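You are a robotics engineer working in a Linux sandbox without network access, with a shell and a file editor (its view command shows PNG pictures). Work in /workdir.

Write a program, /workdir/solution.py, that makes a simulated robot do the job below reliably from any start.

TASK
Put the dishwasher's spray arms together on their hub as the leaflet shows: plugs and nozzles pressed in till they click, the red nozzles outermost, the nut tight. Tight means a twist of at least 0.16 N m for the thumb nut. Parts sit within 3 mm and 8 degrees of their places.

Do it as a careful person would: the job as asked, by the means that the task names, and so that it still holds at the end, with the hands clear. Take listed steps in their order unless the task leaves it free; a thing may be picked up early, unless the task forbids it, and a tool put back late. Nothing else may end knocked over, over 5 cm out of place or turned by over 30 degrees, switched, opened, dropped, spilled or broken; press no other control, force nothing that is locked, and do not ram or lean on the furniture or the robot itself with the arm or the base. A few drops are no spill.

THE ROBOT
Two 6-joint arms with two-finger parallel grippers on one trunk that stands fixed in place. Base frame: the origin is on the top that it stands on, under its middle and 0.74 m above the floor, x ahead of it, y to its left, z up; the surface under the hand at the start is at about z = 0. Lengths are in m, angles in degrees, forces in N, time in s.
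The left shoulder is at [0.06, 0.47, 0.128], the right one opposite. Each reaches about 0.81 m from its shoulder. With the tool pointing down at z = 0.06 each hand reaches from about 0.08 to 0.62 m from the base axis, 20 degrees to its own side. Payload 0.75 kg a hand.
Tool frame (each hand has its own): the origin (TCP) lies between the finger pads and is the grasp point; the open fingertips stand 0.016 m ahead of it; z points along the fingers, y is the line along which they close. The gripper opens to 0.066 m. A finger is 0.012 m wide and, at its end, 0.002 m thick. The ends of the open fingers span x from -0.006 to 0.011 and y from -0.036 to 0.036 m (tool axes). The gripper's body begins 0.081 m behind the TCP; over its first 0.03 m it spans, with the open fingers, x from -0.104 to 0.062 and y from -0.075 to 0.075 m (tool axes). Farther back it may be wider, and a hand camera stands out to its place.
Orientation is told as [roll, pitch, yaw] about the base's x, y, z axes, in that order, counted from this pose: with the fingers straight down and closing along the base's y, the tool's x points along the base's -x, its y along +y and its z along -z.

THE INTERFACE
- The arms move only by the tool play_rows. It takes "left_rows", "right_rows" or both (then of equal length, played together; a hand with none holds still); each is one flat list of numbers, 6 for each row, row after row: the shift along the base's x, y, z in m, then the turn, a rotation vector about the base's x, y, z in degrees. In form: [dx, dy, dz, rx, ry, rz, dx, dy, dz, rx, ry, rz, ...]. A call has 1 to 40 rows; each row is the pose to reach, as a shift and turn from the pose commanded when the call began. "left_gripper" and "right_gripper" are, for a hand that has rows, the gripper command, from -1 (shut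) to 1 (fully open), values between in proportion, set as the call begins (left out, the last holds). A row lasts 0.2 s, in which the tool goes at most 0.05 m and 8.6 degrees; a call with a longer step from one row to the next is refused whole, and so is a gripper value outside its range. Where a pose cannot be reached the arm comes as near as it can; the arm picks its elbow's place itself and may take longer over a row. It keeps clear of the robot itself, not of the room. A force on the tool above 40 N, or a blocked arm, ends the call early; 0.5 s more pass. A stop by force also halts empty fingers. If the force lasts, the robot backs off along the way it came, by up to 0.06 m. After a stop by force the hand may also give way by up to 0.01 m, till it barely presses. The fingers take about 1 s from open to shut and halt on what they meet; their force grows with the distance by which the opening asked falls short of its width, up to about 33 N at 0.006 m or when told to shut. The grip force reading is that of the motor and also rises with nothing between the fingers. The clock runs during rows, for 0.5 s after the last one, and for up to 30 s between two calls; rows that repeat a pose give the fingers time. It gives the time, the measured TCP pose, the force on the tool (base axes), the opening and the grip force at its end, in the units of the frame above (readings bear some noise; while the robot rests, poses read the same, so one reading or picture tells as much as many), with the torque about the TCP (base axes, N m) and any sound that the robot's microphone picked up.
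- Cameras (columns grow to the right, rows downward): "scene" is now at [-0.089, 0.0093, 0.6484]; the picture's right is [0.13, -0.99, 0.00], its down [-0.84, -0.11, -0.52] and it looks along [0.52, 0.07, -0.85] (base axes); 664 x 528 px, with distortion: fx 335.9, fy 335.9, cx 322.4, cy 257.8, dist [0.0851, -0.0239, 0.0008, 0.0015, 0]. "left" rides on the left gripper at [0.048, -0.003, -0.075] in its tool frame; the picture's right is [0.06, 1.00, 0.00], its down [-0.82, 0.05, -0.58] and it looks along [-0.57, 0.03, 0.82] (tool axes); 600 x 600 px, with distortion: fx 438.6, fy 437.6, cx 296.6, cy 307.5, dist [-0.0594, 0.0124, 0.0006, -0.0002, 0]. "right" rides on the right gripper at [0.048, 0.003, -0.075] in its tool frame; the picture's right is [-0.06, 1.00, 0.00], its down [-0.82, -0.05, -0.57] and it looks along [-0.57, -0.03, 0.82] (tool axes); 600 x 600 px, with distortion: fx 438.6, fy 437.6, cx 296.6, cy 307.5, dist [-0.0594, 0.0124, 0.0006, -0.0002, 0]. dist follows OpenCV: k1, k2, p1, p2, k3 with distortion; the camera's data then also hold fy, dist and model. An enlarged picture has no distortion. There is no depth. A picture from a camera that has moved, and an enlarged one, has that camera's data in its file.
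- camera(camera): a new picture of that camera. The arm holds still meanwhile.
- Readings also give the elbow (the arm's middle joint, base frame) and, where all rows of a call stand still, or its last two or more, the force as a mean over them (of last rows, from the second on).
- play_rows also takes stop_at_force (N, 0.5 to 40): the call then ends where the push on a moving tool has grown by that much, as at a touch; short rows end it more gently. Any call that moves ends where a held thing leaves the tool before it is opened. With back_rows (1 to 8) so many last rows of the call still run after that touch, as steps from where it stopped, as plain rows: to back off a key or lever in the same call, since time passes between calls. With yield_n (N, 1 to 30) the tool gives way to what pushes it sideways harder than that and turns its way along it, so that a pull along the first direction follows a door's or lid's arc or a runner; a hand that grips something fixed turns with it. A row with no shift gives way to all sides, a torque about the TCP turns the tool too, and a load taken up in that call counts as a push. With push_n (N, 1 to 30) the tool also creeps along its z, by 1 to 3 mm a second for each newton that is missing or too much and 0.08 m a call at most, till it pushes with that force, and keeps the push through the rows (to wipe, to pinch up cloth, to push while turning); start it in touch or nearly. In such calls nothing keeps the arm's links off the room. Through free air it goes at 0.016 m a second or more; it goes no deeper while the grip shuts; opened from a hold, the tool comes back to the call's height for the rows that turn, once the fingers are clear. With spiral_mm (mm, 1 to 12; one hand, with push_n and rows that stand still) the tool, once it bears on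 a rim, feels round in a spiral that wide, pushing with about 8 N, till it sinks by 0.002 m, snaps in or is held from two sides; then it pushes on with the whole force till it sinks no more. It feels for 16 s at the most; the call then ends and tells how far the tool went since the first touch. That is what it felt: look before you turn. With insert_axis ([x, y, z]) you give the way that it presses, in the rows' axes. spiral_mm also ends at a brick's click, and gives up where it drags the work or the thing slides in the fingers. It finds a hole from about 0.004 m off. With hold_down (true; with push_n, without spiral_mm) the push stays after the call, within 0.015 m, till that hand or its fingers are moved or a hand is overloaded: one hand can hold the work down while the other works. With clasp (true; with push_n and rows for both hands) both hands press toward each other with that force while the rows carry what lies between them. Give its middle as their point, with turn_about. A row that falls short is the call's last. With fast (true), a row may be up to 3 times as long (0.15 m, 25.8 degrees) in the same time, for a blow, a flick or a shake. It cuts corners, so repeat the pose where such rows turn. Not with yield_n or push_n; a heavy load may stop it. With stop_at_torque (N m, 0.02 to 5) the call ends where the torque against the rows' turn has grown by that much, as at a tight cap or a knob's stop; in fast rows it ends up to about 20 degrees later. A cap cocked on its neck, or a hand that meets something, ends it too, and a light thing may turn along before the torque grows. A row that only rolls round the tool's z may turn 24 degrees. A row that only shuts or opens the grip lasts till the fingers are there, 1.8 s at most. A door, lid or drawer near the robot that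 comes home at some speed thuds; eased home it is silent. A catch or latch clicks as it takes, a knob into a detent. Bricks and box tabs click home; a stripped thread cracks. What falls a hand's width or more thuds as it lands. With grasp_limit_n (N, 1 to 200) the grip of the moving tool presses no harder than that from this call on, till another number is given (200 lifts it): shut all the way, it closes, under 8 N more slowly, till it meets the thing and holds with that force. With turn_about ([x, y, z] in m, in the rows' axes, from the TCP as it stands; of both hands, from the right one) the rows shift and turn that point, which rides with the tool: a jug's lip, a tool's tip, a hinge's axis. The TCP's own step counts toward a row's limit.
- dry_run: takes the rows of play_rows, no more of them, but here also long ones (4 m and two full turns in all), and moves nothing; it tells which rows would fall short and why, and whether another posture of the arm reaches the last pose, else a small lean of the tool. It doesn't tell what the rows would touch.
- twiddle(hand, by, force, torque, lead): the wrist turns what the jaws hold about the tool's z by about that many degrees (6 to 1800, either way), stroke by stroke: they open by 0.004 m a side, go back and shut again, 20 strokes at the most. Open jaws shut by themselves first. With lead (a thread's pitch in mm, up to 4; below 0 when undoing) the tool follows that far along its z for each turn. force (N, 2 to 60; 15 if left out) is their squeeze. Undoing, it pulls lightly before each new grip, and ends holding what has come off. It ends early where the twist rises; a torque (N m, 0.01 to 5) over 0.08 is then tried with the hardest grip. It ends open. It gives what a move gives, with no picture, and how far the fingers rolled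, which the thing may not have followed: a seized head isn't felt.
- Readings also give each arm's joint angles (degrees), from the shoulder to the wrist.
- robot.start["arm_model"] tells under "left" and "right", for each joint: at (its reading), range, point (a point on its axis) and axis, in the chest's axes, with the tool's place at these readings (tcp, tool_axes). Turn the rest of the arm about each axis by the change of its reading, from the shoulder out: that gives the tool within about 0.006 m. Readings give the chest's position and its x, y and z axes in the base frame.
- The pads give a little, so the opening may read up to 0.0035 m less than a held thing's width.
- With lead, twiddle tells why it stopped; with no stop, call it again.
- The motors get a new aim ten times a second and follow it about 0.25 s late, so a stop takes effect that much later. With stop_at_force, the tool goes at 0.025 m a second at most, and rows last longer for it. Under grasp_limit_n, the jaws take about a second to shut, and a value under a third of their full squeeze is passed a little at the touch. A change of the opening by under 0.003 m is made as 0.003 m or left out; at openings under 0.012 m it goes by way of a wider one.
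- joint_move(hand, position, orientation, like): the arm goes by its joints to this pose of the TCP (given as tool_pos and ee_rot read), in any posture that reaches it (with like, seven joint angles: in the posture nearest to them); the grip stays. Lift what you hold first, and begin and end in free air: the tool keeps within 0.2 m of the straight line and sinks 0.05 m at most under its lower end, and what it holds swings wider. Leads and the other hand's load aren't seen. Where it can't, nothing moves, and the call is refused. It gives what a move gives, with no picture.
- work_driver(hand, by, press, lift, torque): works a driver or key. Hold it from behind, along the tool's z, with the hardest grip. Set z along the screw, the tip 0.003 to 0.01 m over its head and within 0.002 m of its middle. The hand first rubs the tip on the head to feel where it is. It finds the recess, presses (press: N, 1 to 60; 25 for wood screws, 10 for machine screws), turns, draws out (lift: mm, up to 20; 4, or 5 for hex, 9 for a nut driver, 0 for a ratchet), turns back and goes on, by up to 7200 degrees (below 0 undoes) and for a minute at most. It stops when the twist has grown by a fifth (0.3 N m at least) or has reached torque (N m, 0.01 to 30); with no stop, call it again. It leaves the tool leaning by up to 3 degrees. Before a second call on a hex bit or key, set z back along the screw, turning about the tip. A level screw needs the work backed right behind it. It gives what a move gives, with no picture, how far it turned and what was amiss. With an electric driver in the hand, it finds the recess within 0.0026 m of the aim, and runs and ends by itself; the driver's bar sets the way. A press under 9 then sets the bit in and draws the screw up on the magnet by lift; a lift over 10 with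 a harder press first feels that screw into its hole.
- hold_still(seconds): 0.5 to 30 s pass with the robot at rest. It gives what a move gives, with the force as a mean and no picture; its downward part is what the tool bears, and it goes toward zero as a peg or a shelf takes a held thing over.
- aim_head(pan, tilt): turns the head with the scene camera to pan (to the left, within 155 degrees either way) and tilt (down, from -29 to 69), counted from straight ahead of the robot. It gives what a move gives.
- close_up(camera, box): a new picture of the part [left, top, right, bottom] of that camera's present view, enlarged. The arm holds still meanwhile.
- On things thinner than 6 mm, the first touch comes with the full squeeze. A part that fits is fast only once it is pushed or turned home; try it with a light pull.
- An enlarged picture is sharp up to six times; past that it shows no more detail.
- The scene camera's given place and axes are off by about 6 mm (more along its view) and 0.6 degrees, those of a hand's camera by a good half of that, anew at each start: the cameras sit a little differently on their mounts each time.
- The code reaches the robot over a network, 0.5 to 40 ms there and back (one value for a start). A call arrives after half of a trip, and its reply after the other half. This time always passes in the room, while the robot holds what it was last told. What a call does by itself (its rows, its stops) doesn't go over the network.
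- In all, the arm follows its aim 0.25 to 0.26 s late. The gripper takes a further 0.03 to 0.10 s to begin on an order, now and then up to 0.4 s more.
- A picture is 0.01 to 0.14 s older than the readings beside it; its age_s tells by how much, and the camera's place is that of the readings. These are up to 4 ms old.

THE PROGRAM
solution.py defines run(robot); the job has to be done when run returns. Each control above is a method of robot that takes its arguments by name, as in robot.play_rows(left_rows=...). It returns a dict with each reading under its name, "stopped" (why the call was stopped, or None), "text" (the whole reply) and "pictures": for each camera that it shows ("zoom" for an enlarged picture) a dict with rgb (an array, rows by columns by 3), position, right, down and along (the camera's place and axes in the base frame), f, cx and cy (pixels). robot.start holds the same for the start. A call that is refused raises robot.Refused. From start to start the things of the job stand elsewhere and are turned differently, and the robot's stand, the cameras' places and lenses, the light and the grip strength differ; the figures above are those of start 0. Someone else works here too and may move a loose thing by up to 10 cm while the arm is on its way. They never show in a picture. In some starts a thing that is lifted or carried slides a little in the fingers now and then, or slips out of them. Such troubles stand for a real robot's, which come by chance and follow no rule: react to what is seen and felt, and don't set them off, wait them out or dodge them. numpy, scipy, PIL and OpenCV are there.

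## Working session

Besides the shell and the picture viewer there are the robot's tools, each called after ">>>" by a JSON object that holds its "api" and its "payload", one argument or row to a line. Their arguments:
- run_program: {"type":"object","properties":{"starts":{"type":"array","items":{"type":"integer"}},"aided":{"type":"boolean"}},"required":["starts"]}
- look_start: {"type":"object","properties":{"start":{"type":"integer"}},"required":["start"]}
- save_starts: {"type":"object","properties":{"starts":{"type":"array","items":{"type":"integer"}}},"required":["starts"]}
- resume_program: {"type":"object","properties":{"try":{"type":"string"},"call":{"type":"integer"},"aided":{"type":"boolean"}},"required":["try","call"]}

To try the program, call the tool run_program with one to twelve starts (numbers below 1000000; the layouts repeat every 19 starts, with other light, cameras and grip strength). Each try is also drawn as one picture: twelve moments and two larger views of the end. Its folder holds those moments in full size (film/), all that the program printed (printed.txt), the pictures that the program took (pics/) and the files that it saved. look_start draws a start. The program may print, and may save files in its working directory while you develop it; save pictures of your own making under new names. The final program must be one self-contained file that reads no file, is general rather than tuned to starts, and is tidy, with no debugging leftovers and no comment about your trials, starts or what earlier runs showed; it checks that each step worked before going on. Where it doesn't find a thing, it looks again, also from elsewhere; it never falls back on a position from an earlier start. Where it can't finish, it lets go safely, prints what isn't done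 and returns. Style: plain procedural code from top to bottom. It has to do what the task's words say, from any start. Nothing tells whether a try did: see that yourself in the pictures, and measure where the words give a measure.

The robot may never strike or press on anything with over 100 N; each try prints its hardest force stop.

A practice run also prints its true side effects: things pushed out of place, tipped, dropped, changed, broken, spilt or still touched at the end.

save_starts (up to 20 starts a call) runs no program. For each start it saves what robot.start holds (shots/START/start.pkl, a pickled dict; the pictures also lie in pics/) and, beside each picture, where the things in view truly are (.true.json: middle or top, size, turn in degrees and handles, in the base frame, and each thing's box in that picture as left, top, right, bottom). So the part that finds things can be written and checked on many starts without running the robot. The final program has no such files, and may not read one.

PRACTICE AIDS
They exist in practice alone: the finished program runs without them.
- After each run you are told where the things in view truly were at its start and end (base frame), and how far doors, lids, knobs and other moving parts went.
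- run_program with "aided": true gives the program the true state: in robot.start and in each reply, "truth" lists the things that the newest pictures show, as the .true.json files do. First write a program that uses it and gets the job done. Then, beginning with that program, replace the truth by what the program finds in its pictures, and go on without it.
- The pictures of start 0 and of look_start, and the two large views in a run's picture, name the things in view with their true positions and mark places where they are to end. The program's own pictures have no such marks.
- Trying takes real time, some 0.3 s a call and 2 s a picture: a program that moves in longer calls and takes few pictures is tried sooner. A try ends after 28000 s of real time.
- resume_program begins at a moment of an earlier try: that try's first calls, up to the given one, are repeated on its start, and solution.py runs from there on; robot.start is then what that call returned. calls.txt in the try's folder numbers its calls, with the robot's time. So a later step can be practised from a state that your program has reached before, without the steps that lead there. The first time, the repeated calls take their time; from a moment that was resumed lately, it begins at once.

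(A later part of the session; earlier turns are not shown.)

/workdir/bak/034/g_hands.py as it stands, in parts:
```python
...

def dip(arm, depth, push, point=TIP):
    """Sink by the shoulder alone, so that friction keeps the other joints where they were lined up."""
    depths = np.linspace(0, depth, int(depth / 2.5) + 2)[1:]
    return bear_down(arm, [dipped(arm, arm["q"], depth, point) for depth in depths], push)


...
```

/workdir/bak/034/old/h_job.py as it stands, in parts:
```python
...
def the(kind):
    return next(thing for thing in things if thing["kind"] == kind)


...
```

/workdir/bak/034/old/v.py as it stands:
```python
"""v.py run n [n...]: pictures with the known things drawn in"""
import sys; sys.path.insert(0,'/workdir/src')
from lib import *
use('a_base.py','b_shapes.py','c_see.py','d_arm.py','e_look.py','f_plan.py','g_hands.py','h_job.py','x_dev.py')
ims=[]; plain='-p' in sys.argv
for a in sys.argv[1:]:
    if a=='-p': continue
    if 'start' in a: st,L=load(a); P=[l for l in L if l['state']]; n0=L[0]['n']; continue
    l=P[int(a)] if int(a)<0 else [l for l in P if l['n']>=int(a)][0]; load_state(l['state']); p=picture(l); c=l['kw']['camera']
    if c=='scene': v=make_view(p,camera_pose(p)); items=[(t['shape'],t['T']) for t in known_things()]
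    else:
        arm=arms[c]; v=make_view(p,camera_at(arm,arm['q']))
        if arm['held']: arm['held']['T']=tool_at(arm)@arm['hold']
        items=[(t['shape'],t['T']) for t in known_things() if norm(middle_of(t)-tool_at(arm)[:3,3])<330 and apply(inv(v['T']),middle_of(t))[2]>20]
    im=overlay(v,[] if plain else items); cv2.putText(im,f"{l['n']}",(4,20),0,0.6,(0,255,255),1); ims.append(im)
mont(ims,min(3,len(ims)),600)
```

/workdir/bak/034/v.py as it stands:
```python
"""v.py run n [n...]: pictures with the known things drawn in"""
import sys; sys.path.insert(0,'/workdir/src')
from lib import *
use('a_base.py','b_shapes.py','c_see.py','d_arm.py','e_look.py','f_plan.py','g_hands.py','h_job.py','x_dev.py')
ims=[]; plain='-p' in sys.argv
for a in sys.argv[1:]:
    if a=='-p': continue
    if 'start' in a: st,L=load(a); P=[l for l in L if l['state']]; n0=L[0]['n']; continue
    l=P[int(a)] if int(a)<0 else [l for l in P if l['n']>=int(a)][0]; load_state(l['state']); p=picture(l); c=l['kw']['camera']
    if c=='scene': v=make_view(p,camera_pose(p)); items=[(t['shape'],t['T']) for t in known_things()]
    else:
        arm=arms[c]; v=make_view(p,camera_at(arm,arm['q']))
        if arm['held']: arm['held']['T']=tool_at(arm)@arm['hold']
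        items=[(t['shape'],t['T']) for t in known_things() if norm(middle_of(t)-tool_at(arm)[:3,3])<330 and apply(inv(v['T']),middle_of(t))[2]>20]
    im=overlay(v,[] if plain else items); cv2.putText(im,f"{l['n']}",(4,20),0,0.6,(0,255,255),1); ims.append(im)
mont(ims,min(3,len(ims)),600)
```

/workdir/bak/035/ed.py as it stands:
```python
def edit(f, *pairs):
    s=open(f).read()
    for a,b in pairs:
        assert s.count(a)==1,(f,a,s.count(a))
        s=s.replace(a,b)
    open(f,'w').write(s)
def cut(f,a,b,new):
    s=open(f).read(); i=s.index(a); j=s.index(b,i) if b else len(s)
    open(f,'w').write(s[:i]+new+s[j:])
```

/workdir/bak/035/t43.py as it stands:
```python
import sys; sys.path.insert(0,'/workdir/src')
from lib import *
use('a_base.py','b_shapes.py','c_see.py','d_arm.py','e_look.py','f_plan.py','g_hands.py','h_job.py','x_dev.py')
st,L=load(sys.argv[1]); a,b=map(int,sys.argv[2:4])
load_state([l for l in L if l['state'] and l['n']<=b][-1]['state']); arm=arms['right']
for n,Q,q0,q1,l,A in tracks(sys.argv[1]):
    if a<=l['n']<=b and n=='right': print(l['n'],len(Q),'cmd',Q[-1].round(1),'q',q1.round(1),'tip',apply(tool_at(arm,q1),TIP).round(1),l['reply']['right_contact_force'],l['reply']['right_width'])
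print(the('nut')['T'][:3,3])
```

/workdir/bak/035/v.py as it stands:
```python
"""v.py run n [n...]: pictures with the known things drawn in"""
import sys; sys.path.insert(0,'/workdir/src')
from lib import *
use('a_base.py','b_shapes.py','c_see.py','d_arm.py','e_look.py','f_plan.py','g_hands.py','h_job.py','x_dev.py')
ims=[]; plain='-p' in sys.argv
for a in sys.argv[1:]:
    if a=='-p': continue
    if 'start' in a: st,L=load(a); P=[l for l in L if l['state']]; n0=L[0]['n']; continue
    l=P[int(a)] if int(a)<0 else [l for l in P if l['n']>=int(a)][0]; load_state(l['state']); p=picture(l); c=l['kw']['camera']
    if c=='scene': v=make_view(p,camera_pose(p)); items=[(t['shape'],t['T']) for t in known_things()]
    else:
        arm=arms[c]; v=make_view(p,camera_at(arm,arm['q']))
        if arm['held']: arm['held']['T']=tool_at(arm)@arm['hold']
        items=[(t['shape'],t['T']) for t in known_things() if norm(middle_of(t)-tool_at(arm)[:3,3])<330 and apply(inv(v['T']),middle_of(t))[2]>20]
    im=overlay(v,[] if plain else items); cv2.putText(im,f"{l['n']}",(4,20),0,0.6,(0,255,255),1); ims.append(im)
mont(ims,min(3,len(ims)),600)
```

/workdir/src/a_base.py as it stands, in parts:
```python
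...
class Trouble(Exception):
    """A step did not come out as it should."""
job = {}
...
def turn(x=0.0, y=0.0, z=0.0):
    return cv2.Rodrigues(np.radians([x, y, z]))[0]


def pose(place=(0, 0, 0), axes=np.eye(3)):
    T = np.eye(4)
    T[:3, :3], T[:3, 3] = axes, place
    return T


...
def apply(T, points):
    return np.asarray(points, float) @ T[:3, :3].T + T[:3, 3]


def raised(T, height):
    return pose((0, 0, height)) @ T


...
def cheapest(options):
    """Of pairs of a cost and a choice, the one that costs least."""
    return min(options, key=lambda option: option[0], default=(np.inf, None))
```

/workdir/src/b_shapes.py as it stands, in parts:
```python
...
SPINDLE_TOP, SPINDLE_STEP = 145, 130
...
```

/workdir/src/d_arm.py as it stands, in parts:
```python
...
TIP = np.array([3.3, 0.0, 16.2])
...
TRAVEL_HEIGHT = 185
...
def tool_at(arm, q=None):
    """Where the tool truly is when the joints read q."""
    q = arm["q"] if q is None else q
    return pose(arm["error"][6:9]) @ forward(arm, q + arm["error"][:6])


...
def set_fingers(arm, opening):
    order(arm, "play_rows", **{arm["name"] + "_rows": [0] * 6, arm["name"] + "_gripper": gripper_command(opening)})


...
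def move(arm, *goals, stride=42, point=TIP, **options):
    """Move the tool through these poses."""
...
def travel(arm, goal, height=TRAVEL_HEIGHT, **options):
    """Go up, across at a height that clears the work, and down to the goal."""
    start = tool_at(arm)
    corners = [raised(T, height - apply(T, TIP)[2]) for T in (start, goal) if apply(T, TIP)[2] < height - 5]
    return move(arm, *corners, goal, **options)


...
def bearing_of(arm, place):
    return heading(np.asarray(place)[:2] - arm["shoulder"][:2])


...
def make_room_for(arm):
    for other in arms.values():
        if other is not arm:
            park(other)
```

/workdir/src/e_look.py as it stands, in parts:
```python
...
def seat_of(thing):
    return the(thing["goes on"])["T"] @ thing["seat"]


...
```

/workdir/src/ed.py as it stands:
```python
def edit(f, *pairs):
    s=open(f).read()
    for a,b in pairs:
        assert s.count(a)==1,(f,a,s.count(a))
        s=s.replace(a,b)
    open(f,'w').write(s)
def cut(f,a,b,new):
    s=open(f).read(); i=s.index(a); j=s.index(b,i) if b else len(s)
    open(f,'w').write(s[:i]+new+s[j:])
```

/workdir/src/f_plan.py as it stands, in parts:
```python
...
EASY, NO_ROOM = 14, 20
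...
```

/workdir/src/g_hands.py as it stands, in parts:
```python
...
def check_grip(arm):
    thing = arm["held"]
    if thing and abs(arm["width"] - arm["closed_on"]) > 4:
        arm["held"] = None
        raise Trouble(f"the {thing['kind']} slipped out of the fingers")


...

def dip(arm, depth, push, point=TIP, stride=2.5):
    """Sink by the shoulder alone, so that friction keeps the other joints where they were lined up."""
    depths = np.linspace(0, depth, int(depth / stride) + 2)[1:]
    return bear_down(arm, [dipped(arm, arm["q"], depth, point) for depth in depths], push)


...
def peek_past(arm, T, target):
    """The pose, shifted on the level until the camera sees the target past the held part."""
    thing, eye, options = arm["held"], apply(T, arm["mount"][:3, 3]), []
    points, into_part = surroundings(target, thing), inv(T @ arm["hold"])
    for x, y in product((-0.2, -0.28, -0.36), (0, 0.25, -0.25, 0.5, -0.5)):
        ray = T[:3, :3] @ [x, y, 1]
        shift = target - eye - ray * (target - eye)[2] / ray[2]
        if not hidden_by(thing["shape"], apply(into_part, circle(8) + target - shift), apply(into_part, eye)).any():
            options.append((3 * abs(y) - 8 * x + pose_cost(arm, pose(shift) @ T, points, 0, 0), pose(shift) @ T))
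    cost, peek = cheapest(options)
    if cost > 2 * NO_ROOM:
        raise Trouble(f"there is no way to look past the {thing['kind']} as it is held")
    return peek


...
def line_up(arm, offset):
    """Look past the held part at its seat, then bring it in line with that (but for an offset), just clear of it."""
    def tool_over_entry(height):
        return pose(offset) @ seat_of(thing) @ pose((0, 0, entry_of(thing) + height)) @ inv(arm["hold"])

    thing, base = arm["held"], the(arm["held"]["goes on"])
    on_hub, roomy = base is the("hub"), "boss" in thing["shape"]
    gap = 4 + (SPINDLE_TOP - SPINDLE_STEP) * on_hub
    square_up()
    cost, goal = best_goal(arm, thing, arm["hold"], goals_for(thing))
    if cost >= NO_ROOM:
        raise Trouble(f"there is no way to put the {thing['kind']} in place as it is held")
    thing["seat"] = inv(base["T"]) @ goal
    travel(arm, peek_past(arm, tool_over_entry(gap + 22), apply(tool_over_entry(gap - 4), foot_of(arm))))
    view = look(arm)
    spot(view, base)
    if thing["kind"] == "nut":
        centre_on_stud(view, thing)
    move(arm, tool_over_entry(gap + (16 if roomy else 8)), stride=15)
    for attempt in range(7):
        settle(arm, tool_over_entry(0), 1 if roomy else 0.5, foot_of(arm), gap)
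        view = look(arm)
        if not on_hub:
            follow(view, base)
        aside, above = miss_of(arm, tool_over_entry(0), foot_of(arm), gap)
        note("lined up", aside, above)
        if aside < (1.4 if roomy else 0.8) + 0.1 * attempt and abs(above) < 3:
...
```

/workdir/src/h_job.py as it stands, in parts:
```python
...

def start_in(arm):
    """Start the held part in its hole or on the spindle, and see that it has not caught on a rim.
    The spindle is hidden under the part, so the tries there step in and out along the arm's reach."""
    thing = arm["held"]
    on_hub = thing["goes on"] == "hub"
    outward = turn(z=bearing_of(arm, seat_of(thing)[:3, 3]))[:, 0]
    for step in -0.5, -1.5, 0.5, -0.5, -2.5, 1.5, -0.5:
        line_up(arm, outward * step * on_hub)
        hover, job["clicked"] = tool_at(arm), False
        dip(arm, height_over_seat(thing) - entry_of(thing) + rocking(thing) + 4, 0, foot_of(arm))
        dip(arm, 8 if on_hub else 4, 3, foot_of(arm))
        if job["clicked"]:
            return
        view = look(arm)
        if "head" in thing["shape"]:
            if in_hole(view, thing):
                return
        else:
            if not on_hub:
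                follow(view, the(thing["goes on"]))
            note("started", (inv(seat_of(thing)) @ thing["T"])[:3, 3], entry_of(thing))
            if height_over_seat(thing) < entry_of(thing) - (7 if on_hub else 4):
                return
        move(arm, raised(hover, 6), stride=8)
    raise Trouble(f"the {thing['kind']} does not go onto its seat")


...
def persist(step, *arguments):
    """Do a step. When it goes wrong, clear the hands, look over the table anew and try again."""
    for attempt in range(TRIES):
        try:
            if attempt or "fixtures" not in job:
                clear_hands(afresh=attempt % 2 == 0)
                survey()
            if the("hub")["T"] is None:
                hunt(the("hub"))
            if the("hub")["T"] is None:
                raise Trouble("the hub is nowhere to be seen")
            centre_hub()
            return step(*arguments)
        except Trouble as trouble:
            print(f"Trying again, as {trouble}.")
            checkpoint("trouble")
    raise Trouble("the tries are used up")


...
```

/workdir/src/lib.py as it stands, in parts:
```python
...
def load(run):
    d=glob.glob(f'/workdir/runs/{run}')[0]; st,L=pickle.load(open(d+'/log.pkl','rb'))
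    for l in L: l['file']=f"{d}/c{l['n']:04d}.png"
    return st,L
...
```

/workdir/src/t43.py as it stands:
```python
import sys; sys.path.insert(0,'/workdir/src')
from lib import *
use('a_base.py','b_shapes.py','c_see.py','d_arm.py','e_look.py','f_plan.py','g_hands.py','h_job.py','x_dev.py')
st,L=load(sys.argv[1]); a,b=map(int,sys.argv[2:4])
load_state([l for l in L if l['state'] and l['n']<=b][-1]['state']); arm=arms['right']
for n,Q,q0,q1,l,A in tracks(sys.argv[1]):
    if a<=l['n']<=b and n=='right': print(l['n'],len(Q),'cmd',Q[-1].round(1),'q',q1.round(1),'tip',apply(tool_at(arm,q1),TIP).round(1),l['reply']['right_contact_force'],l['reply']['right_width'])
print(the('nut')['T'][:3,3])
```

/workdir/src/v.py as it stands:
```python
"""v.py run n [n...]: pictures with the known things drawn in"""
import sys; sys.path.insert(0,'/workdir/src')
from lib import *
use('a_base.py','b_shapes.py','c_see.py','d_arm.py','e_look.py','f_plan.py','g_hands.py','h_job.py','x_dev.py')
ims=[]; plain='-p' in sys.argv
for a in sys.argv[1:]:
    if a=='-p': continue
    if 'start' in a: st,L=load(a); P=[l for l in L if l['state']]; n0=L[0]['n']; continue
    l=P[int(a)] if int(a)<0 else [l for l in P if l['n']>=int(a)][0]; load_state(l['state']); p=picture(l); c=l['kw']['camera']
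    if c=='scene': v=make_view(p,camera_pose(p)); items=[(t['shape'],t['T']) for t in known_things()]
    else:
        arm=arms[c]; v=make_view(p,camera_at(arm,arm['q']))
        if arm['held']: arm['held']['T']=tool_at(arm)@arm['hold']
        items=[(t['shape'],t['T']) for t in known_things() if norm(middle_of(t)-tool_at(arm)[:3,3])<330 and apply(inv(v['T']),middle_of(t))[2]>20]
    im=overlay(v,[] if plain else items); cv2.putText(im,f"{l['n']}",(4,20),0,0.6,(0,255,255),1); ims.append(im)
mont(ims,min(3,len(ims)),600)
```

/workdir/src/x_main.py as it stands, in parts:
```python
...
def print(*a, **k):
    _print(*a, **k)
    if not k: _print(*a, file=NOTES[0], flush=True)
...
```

```bash
cd /workdir/src; python3 - <<'E'
import re,numpy as np
R=[]
for l in list(open('/tmp/t41.txt'))+list(open('/tmp/t41b.txt')):
    a=[np.array(x.split(),float) for x in re.findall(r'\[(.*?)\]',l)]; w=l.split()
    x=int(w[2]); lean=int(w[4])
    if int(w[-1])<25 or abs(x)<60 or abs(x) in (117,118): continue
    s=np.sign(x); ok=np.hypot(*a[4][:2])<1.5 and a[4][2]<8.9
    R.append([ok,s*a[1][0],abs(x)>100])
R=np.array(R,float)
for v in np.arange(-1,1.6,.1):
    m=abs(R[:,1]-v)<.05
    if m.any(): print('%.1f %d/%d'%(v,R[m,0].sum(),m.sum()),end='; ')
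E
echo; python3 t43.py 035_start31 432 447 | cut -c1-200; python3 - <<'E'
import pickle
st,L=pickle.load(open('/workdir/runs/035_start31/log.pkl','rb'))
for l in L:
    if l['n'] in (436,): print(l['reply']['text'][:1500])
E
python3 v.py 035_start31 435 439
```

```text
-0.8 1/1; -0.7 5/6; -0.6 9/9; -0.5 7/10; -0.4 7/9; -0.3 10/17; -0.2 16/21; -0.1 20/27; -0.0 33/42; 0.1 28/41; 0.2 19/38; 0.3 28/42; 0.4 19/30; 0.5 17/26; 0.6 14/19; 0.7 18/24; 0.8 14/16; 0.9 8/9; 1.0 11/11; 1.1 9/9; 1.2 2/2; 
432 2 cmd [-46.1   2.2 127.   -0.9  61.2  -2.7] q [-46.1   2.9 127.5  -1.   61.1  -2.8] tip [ 250.  -282.5   18.8] [1.5, 3.1, 0.0] 0.0154
433 9 cmd [-46.1  -1.5 124.6  -1.   67.3  -2.7] q [-46.1  -1.1 125.   -1.   67.2  -2.9] tip [ 250.7 -281.4   49.7] [-0.7, -0.6, -1.2] 0.0154
434 21 cmd [-60.1  36.6  43.   -2.1 110.7  -8.8] q [-60.1  37.7  44.   -1.9 110.4  -8.9] tip [306.6 -50.3 162. ] [-2.4, -3.2, -3.2] 0.0154
436 11 cmd [-67.4  37.6  43.6  -4.  108.5 -16.5] q [-61.2  38.2  43.7  -1.6 108.9 -16.2] tip [302.2 -40.6 158.3] [13.7, -5.4, 7.1] 0.0154
438 23 cmd [  0.5 -19.  103.1  -0.3  95.   -1.1] q [  0.6 -18.8 103.7  -0.3  94.7  -1.1] tip [ 330.6 -470.2  240.6] [-1.6, -0.4, -1.3] 0.0154
444 17 cmd [-25.   14.7 104.4  -0.5  71.5   3.1] q [-25.2  15.7 104.6  -0.5  71.7   3.2] tip [ 389.6 -318.9   39. ] [-1.0, -0.4, -1.0] 0.0154
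445 9 cmd [-25.1  15.9 105.9  -0.2  68.    3.1] q [-25.2  16.8 106.4   0.   67.8   3.1] tip [ 391.  -320.    22.2] [-2.0, -0.5, -2.2] 0.0154
446 8 cmd [-25.2  17.7 106.1  -0.1  67.7   3.1] q [-25.2  17.3 106.2   0.1  68.    3.2] tip [ 390.2 -320.5   19.6] [-1.8, -1.4, 13.1] 0.0154
447 3 cmd [-25.2  16.5 105.9   0.   68.    3.1] q [-25.2  17.3 106.3   0.1  67.9   3.2] tip [ 390.3 -320.4   19.7] [0.0, -0.5, -0.3] 0.0154
[286.53 -44.23 131.12]
t: 682.1
left_tool_pos: [0.3244, 0.4678, 0.2564]
left_ee_rot: [0.6, -0.3, -2.6]
left_contact_force: [0.5, -1.0, 0.1]
left_wrist_torque: [0.0, 0.01, 0.02]
left_width: 0.0659
left_grip_force: 0.1
left_joint angles: [0.9, -17.9, 0.0, 103.3, -0.6, 94.4, -1.7]
left_elbow: [0.0239, 0.4709, 0.432]
right_tool_pos: [0.2923, -0.0363, 0.1733]
right_ee_rot: [-1.5, 10.8, 45.2]
right_contact_force: [13.7, -5.4, 7.1]
right_wrist_torque: [-0.34, -0.06, 0.11]
right_width: 0.0154
right_grip_force: 33.2
right_joint angles: [61.2, 38.2, 0.0, 43.7, 1.6, 108.9, 16.2]
right_elbow: [0.1718, -0.2659, 0.327]
right joints allow a turn about the tool's z of: [150.0, -190.0]
chest position: [0.0001, 0.0001, 0.128]
chest axes: [[1.0, 0.0, 0.0], [0.0, 1.0, 0.0], [0.0, 0.0, 1.0]]
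head pan, tilt: [0.1, 56.0]
```

View /tmp/a.png

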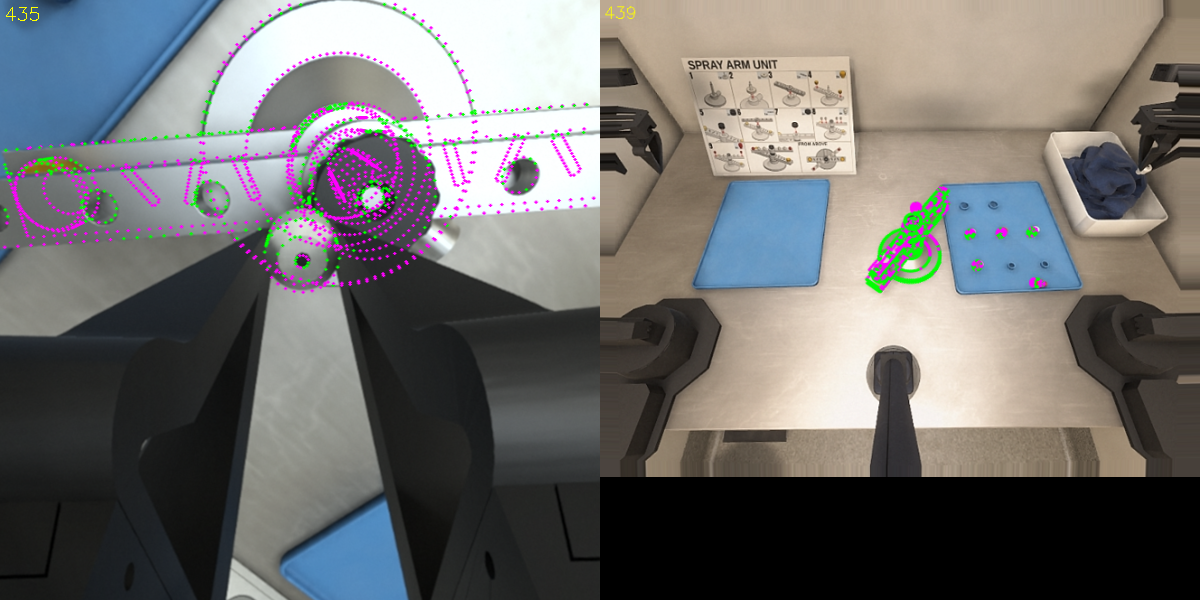

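```bash
cd /workdir/src; cat > /tmp/e.py <<'E'
import sys; sys.path.insert(0,'/workdir/src')
from ed import edit
edit('g_hands.py',("def dip(arm, depth, push, point=TIP, stride=2.5):","def dip(arm, depth, push, point=TIP):"),("int(depth / stride) + 2","int(depth / 2.5) + 2"),
("""    \"\"\"The pose, shifted on the level until the camera sees the target past the held part.\"\"\"
    thing, eye, options = arm["held"], apply(T, arm["mount"][:3, 3]), []
""","""    \"\"\"The pose, shifted on the level, if there is room, until the camera sees the target past the held part.\"\"\"
    thing, eye, options = arm["held"], apply(T, arm["mount"][:3, 3]), [(NO_ROOM, T)]
"""),
("""    cost, peek = cheapest(options)
    if cost > 2 * NO_ROOM:
        raise Trouble(f"there is no way to look past the {thing['kind']} as it is held")
    return peek
""","""    return cheapest(options)[1]
"""),
("""    gap = 4 + (SPINDLE_TOP - SPINDLE_STEP) * on_hub
""","""    gap = 4 + (SPINDLE_TOP - SPINDLE_STEP) * on_hub
    clear = gap + (30 if "nozzle" in thing["kind"] else 22)
"""),
("peek_past(arm, tool_over_entry(gap + 22), apply","peek_past(arm, tool_over_entry(clear), apply"),
("    move(arm, tool_over_entry(gap + (16 if roomy else 8)), stride=15)","    move(arm, tool_over_entry(clear), tool_over_entry(gap + (16 if roomy else 8)), stride=15)"))
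edit('h_job.py',
("""def start_in(arm):
    \"\"\"Start the held part in its hole or on the spindle, and see that it has not caught on a rim.
    The spindle is hidden under the part, so the tries there step in and out along the arm's reach.\"\"\"
""","""def aims_for(arm, thing):
    \"\"\"Offsets for the tries at a seat. The spindle is hidden under a part, so those step in and out along the
    arm's reach. A nozzle is aimed at the outer edge of its hole, where it does not spin the spray arm away.\"\"\"
    if thing["goes on"] == "hub":
        return np.outer((-0.5, -1.5, 0.5, -0.5, -2.5, 1.5, -0.5), turn(z=bearing_of(arm, seat_of(thing)[:3, 3]))[:, 0])
    outward = the(thing["goes on"])["T"][:3, 0] * np.sign(thing["seat"][0, 3])
    return np.outer((0.9, 0.9, 0.9, -0.6, 0.9, 0.9, 0), outward) * ("nozzle" in thing["kind"])


def start_in(arm):
    \"\"\"Start the held part in its hole or on the spindle, and see that it has not caught on a rim.\"\"\"
"""),
("""    outward = turn(z=bearing_of(arm, seat_of(thing)[:3, 3]))[:, 0]
    for step in -0.5, -1.5, 0.5, -0.5, -2.5, 1.5, -0.5:
        line_up(arm, outward * step * on_hub)
""","""    for offset in aims_for(arm, thing):
        line_up(arm, offset)
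"""))
E
python3 /tmp/e.py; cd ../runs; grep -h "Trying again" */printed.txt | sed 's/Trying again, as //' | sort | uniq -c | sort -rn; grep -l "slipped" */printed.txt; grep -h "heard" */notes.txt | sed 's/.*heard/heard/' | sort | uniq -c
```

```text
     46 the left arm did not get to where it was sent.
     45 the narrow arm is not where it was.
     21 the hub is not where it was.
     19 there is no way to take the red nozzle as it lies.
     15 there is no way to take the nut as it lies.
     11 the right arm did not get to where it was sent.
     11 the red nozzle is not on its seat.
      9 the wide arm is not where it was.
      9 the red nozzle is not where it was.
      8 there is no way to put the ring in place as it is held.
      8 there is no way to put the red nozzle in place as it is held.
      8 the wide arm hangs on the spindle.
      7 the red nozzle did not click home.
      6 the nut could not be lined up.
      4 the white nozzle is not on its seat.
      3 the wide arm cannot be made out between the fingers.
      3 the red nozzle does not go onto its seat.
      3 the nut is not on its seat.
      2 the white nozzle cannot be made out between the fingers.
      2 the spacer hangs on the spindle.
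      2 the ring hangs on the spindle.
      2 the right arm was stopped: stopped in row 6 (right hand): the force on the tool passed its limit at 40 N (the readings are from after the stop); the commanded pose is now the measured one.
      2 the right arm was stopped: stopped in row 4 (right hand): the force on the tool passed its limit at 43 N (the readings are from after the stop); the commanded pose is now the measured one.
      2 the right arm was stopped: stopped in row 4 (right hand): the force on the tool passed its limit at 42 N (the readings are from after the stop); the commanded pose is now the measured one.
      2 the left hand's views do not agree.
      1 there is no way to put the nut in place as it is held.
      1 there is no way to look past the white nozzle as it is held.
      1 the white nozzle does not go onto its seat.
      1 the white nozzle did not click home.
      1 the spacer is not where it was.
      1 the right arm was stopped: stopped in row 6 (right hand): the force on the tool passed its limit at 44 N (the readings are from after the stop); the commanded pose is now the measured one.
      1 the right arm was stopped: stopped in row 5 (right hand): the force on the tool passed its limit at 44 N (the readings are from after the stop); the commanded pose is now the measured one.
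      1 the right arm was stopped: stopped in row 5 (right hand): the force on the tool passed its limit at 43 N (the readings are from after the stop); the commanded pose is now the measured one.
      1 the right arm was stopped: stopped in row 5 (right hand): the force on the tool passed its limit at 41 N (the readings are from after the stop); the commanded pose is now the measured one.
      1 the right arm was stopped: stopped in row 5 (right hand): the force on the tool passed its limit at 40 N (the readings are from after the stop); the commanded pose is now the measured one.
      1 the right arm was stopped: stopped in row 4 (right hand): the force on the tool passed its limit at 60 N (the readings are from after the stop); the commanded pose is now the measured one.
      1 the right arm was stopped: stopped in row 4 (right hand): the force on the tool passed its limit at 48 N (the readings are from after the stop); the commanded pose is now the measured one.
      1 the right arm was stopped: stopped in row 4 (right hand): the force on the tool passed its limit at 47 N (the readings are from after the stop); the commanded pose is now the measured one.
      1 the right arm was stopped: stopped in row 3 (right hand): the force on the tool passed its limit at 42 N (the readings are from after the stop); the commanded pose is now the measured one.
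      1 the right arm was stopped: stopped in row 13 (right hand): the held thing left the tool; the commanded pose is now the measured one.
      1 the red nozzle could not be lined up.
      1 the nut is not where it was.
      1 the nut does not go onto its seat.
      1 the left arm was stopped: stopped in row 5 (left hand): the held thing left the tool; the commanded pose is now the measured one.
      1 something is in the right hand's way.
    356 heard: snap']
      4 heard: thud']
```

```bash
cd /workdir/runs; grep -l "left the tool" */printed.txt; grep -l thud */notes.txt; for d in $(grep -l "left the tool" */notes.txt); do echo "-- $d"; grep -B3 -A32 "Trying.*left the tool" $d | grep -v "survey \(white\|plug\)" | cut -c1-130; tail -1 $d; done; cat ../src/x_e5.py | head -30
```

```text
008_start0/printed.txt
021_start8/printed.txt
023_start0/printed.txt
026_start3/printed.txt
024_start13/notes.txt
025_start13/notes.txt
026_start1/notes.txt
-- 026_start3/notes.txt
    [29] spot hub [-0.47 -0.04 -0.26] [-0.12 -0.11  0.  ] 0.96 349
    [31] spindle right 13.7 [-121.71  -35.36    0.  ]
  [33] STOP stopped in row 13 (right hand): the held thing left the tool; the commanded pose is now the measured one
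Trying again, as the right arm was stopped: stopped in row 13 (right hand): the held thing left the tool; the commanded pose is no
    [33] == trouble: call 33 t 66.5
    [40] survey hub 1.16 [288.72 -16.07   0.  ] 0.0
    [40] survey wide arm 1.34 [358.27 404.02  19.75] 0.0
    [40] survey narrow arm 1.34 [355.5  317.43  16.75] 0.0
    [40] survey ring 1.51 [282.27 240.59   9.75] 0.0
    [40] survey spacer 1.44 [436.44 144.68  10.  ] 0.0
    [40] survey nut 1.44 [ 492.41 -365.49   16.75] 0.0
    [40] survey red nozzle 1.28 [ 396.66 -283.21   21.25] 0.0
    [40] survey red nozzle 1.22 [ 278.5  -381.95   13.22] 90.0
    [42] spot hub [ 3.64 -3.06 -0.61] [-0.06 -0.23 -0.  ] 0.85 338
    [44] spindle right 13.7 [ -8.72 -23.93   0.  ]
    [49] spot hub [ 0.67 -0.02  0.2 ] [ 0.04 -0.    0.  ] 0.91 313
Trying again, as the hub is not where it was.
    [52] == trouble: call 52 t 103.2
    [57] survey hub 1.22 [243.52  35.16   0.  ] 0.0
    [57] survey wide arm 1.34 [358.27 404.02  19.75] 0.0
    [57] survey narrow arm 1.34 [355.5  317.43  16.75] 0.0
    [57] survey ring 1.51 [282.27 240.59   9.75] 0.0
    [57] survey spacer 1.44 [436.44 144.68  10.  ] 0.0
    [57] survey nut 1.44 [ 492.41 -365.49   16.75] 0.0
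    [57] survey red nozzle 1.28 [ 396.66 -283.21   21.25] 0.0
    [57] survey red nozzle 1.22 [ 278.5  -381.95   13.22] 90.0
calls 903 sim 1488.9 real 2508

def run(robot):
    robot = Spy(robot); NOTES[0] = open('notes.txt', 'w'); restore(robot)
    arm = arms['right']; thing = things[-1]
    print('was', middle_of(thing), heading(thing['T'][:3,2]))
    travel(arm, viewpoint(arm, middle_of(thing), 0, 0, 0, 15), opening=FULL_OPENING)
    spot(look(arm), thing, 25)
    print('is', middle_of(thing), heading(thing['T'][:3,2]), arm['error'])
    travel(arm, tool_pose([*(arm["shoulder"][:2] + [240, 120]), 200], 27))
    points = surroundings(middle_of(thing), thing); shape, T0 = thing['shape'], thing['T']; low = lowest_point(shape, T0) + 2
    out = []
    for opening in (22, 32, 66):
        set_fingers(arm, opening)
        for yaw in (0, 180, 90, -90):
            if (yaw % 180 == 0 and opening == 32) or (yaw % 180 and opening == 22): continue
            w = 17 if yaw % 180 == 0 else 25
            for lean in range(-60, 61, 12):
                for side in (range(-36, 37, 12) if yaw % 180 == 0 else (0,)):
                    axes = turn(z=heading(T0[:3, 2]) + yaw) @ turn(x=side) @ turn(y=-lean) @ DOWN
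                    mid = middle_of(thing) if w == 17 else apply(T0, [0, 0, 12.45])
                    room = mid[2] - low - abs(axes[2, :2]) @ [5, (w + 5) / 2]
                    T = pose(mid, axes) @ pose((-TIP[0], 0, np.clip(room / -axes[2, 2], 1, 12) - TIP[2]))
                    cost = pose_cost(arm, T, points, w, w + 5)
                    if cost < 60:
                        ok = clears_own_base(arm, T); out.append((opening, yaw, lean, side, round(cost, 1), ok, joints_for(arm, T).round()))
                        if ok: print(*out[-1])
    print(len(out)); pickle.dump(out, open('dry.pkl', 'wb'))
```

```bash
cd /workdir/runs; for d in 008_start0 021_start8 023_start0; do echo "-- $d"; grep -B4 -A3 "left the tool" $d/printed.txt | cut -c1-150 | head -14; done; for d in 024_start13 025_start13 026_start1; do echo "-- $d"; grep -B3 -A2 thud $d/notes.txt | cut -c1-120 | head -14; done; echo; grep -h " hold " 029_*/notes.txt 034_*/notes.txt 035_*/notes.txt | python3 -c "
import sys,re,numpy as np
A=np.array([re.findall(r'\[(.*?)\]',l)[1].split() for l in sys.stdin],float)
print(len(A),(np.linalg.norm(A[:,:3],axis=1)>2).sum(),(np.linalg.norm(A[:,3:],axis=1)>5).sum()); print(A[np.linalg.norm(A[:,:3],axis=1)>2.5].round(1)[:40])"
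```

```text
-- 008_start0
dn [0.3147, 0.118, 0.1239] [1.4, 0.8, 0.1] [-5.4, 7.1, 16.5] 0.0137 33.1 None [([0.312, 0.116, 0.073], 0)]
dn [0.3167, 0.1183, 0.1195] [0.9, 0.4, 0.0] [-5.7, 9.1, 17.6] 0.0137 33.0 None [([0.312, 0.116, 0.073], 0)]
x [0.317, 0.1186, 0.1183] [-0.1, -0.8, 1.1] [7.3, -4.6, 15.0] 0.0137 33.5 None [([0.312, 0.116, 0.073], 0)]
x [0.3123, 0.1173, 0.1167] [-0.8, -1.8, 1.8] [18.0, -14.0, 7.9] 0.0142 32.8 None [([0.309, 0.114, 0.073], 0)]
STOP stopped in row 4 (left hand): the held thing left the tool; the commanded pose is now the measured one
x [0.2736, 0.1129, 0.1074] [0.8, 0.3, -0.3] [0.6, -0.8, 1.6] 0.0 24.6 stopped in row 4 (left hand): the held thing left the tool; the commanded pose i
x [0.2602, 0.1122, 0.1041] [1.4, 0.5, -0.3] [4.7, -8.7, 0.0] 0.0 24.3 None [([0.302, 0.111, 0.073], 0)]
x [0.2455, 0.1124, 0.1045] [1.3, 0.4, -0.2] [4.5, -8.5, -0.1] 0.0 24.7 None [([0.302, 0.111, 0.073], 0)]
x [0.23, 0.1122, 0.1038] [1.4, 0.4, -0.2] [3.4, -8.5, 0.2] 0.0 24.7 None [([0.302, 0.111, 0.073], 0)]
-- 021_start8
    back [0.12 0.68 7.15] lag -0.23 F [2.0, 3.6, 1.3] M [-0.22, 0.07, 0.0] w 45.8 576.8 None
    nut [-0.15  0.18  3.69] 0.68 66
    settle 0 0.27 -0.17
    0.0 [-12.66  -1.     4.59] lag 0.67 F [-7.7, -7.8, 3.3] M [0.04, -0.09, 0.07] w 25.5 581.4 None
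  [83] STOP stopped in row 3 (right hand): the held thing left the tool; the commanded pose is now the measured one
    -160.0 [-27.99   6.24   8.25] lag 94.57 F [-1.4, -2.3, -0.5] M [0.11, -0.02, -0.04] w 0.0 583.0 None
    [('spray arm hub', [0.271, -0.014, 0.073], -100.0, 0), ('narrow rinse arm', [0.272, -0.014, 0.118], -52.0, 0), ('thumb nut', [0.271, -0.014, 0.141
    back [ 3.73 -1.55 10.02] lag 13.52 F [13.6, 7.0, 6.1] M [-0.01, 0.02, -0.25] w 45.0 587.1 None
-- 023_start0
    spot narrow arm [ 4.38 -1.04 -0.13] [-0.32 -0.38  0.04] 0.92 234
    spot narrow arm [-0.45  0.17  0.46] [ 0.23  0.08 -0.07] 0.9 218
    settle 2 0.3 0.1
    width 39.3 39.74 [-0.18  0.04 -0.11]
  [342] STOP stopped in row 5 (left hand): the held thing left the tool; the commanded pose is now the measured one
Trying again, as the left arm was stopped: stopped in row 5 (left hand): the held thing left the tool; the commanded pose is now the measured one.
== trouble: call 342 (own 342) t 611.8
    survey hub 0.88 [243.52   5.02   0.  ] 0.0
    turn wide arm 0.0 0.32
-- 024_start13
    [363] hold [-0.23  0.05  0.12  0.42  0.83 -0.  ] 0.92 48 (0, 0, 0, 0, 0, 0)
    [363] follow narrow arm [-0.06 -0.03 -0.68] [ 0.07  0.11 -0.08] 0.37 35
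    [363] started [0.82 0.84 7.19] 10.1
    [365] ['heard: thud']
    [368] spot narrow arm [-0.69  0.06 -0.06] [-0.43  0.03  3.17] 0.93 118
    [368] inspect white nozzle [ 0.04 -0.31 -0.94  0.31  0.13  0.  ] 0.33 22
--
    [513] hold [-0.27  0.02  0.04  0.04  1.43  0.01] 1.0 52 (0, 0, 0, 0, 0, 0)
    [513] follow narrow arm [-0.65  1.49 -2.84] [0.03 0.27 0.39] 0.36 32
    [513] started [-0.52 -0.33  6.72] 10.1
    [515] ['heard: thud']
    [518] spot narrow arm [-0.02 -0.63 -0.93] [-0.75  0.11  3.25] 0.84 98
    [518] inspect white nozzle [-0.06  0.05 -0.65  0.35  0.36 -0.  ] 0.21 14
-- 025_start13
  [244] STOP stopped in row 4 (right hand): the force on the tool passed its limit at 47 N (the readings are from after 
Trying again, as the right arm was stopped: stopped in row 4 (right hand): the force on the tool passed its limit at 47 
    [244] == trouble: call 662 t 1057.3
    [246] ['heard: thud']
    [249] hold [ 0.41  0.07  4.26  0.31 -8.24  0.17] 0.79 41 (0, 0, 4, 0, 0, 0)
    [250] settle 0 0.89 -1.17
-- 026_start1
    [659] width 15.2 16.94 [-0.18  0.4   0.2 ]
    [662] hold [-0.2   0.1   0.27 -0.07  0.63 -0.07] 1.0 50 (0, 0, 0, 0, 0, 0)
    [662] spot narrow arm [-1.75  1.27  0.26] [ 0.09 -0.25  0.35] 0.84 78
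    [663] ['heard: thud']
    [667] settle 3 0.41 0.14
    [668] hold [-0.15 -0.08  0.24  0.03 -0.07  0.03] 0.96 47 (0, 0, 0, 0, 0, 0)

2463 26 6
[[ 2.3  0.   8.9 -0.6  0.3 -2.8]
 [ 0.6  0.2  3.3 -1.2  0.  -4.6]
 [ 0.9  0.   5.4  0.  -0.1 -0.6]
 [-1.   0.   3.8  0.1  0.4  0. ]
 [ 1.8 -0.1  6.5 -0.1  0.2 -0. ]
 [ 0.2 -0.   2.6  0.2  0.2 -0.4]
 [-1.5  0.1  2.   0.3  0.8 -0. ]
 [-1.6  0.1  1.9  0.2  1.5 -0. ]
 [-0.1 -0.1  3.1 -0.1  0.1  0.3]
 [-0.4 -0.1  5.2 -0.2  2.1  1.7]
 [ 1.6 -0.1  7.3  0.9 -2.4  1.5]
 [-0.4  0.   7.   0.2  1.8 -0.4]
 [-0.7 -0.4  2.7 -1.2  1.1  2.2]
 [-0.2 -0.2  2.6 -0.5  0.9  0.1]
 [ 0.1 -0.4  6.6 -0.1  0.2  4.3]]
```

```bash
cd /workdir/src; cat > x_e7.py <<'E'

_fetch = fetch
def fetch(thing):
    arm = _fetch(thing)
    rng = job.setdefault("rng", np.random.default_rng(int(abs(job["robot"].start["left_tool_pos"][0]) * 1e4 + abs(job["robot"].start["right_tool_pos"][1]) * 1e6)))
    plan = job.setdefault("drops", [rng.choice([1, 2, 5, 6]), rng.choice([3, 4, 7]), rng.integers(8, 13)])
    k = [n for n, t in enumerate(things) if t is thing][0]
    if k in plan:
        plan.remove(k)
        part = max(rng.uniform(-0.5, 0.8), 0)
        make_room_for(arm)
        if part:
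            here = tool_at(arm)
            travel(arm, raised(pose((seat_of(thing) - here)[:3, 3] * [part, part, 0]) @ here, TRAVEL_HEIGHT - apply(here, TIP)[2]))
        print("TEST DROP", thing["kind"], round(part, 2), apply(tool_at(arm), TIP).round())
        set_fingers(arm, arm["width"] + 6); set_fingers(arm, 0); check_grip(arm)
    return arm
E
./mk.sh a_base.py b_shapes.py c_see.py d_arm.py e_look.py f_plan.py g_hands.py h_job.py x_dev.py x_e7.py x_main.py
```

```text
(no output)
```

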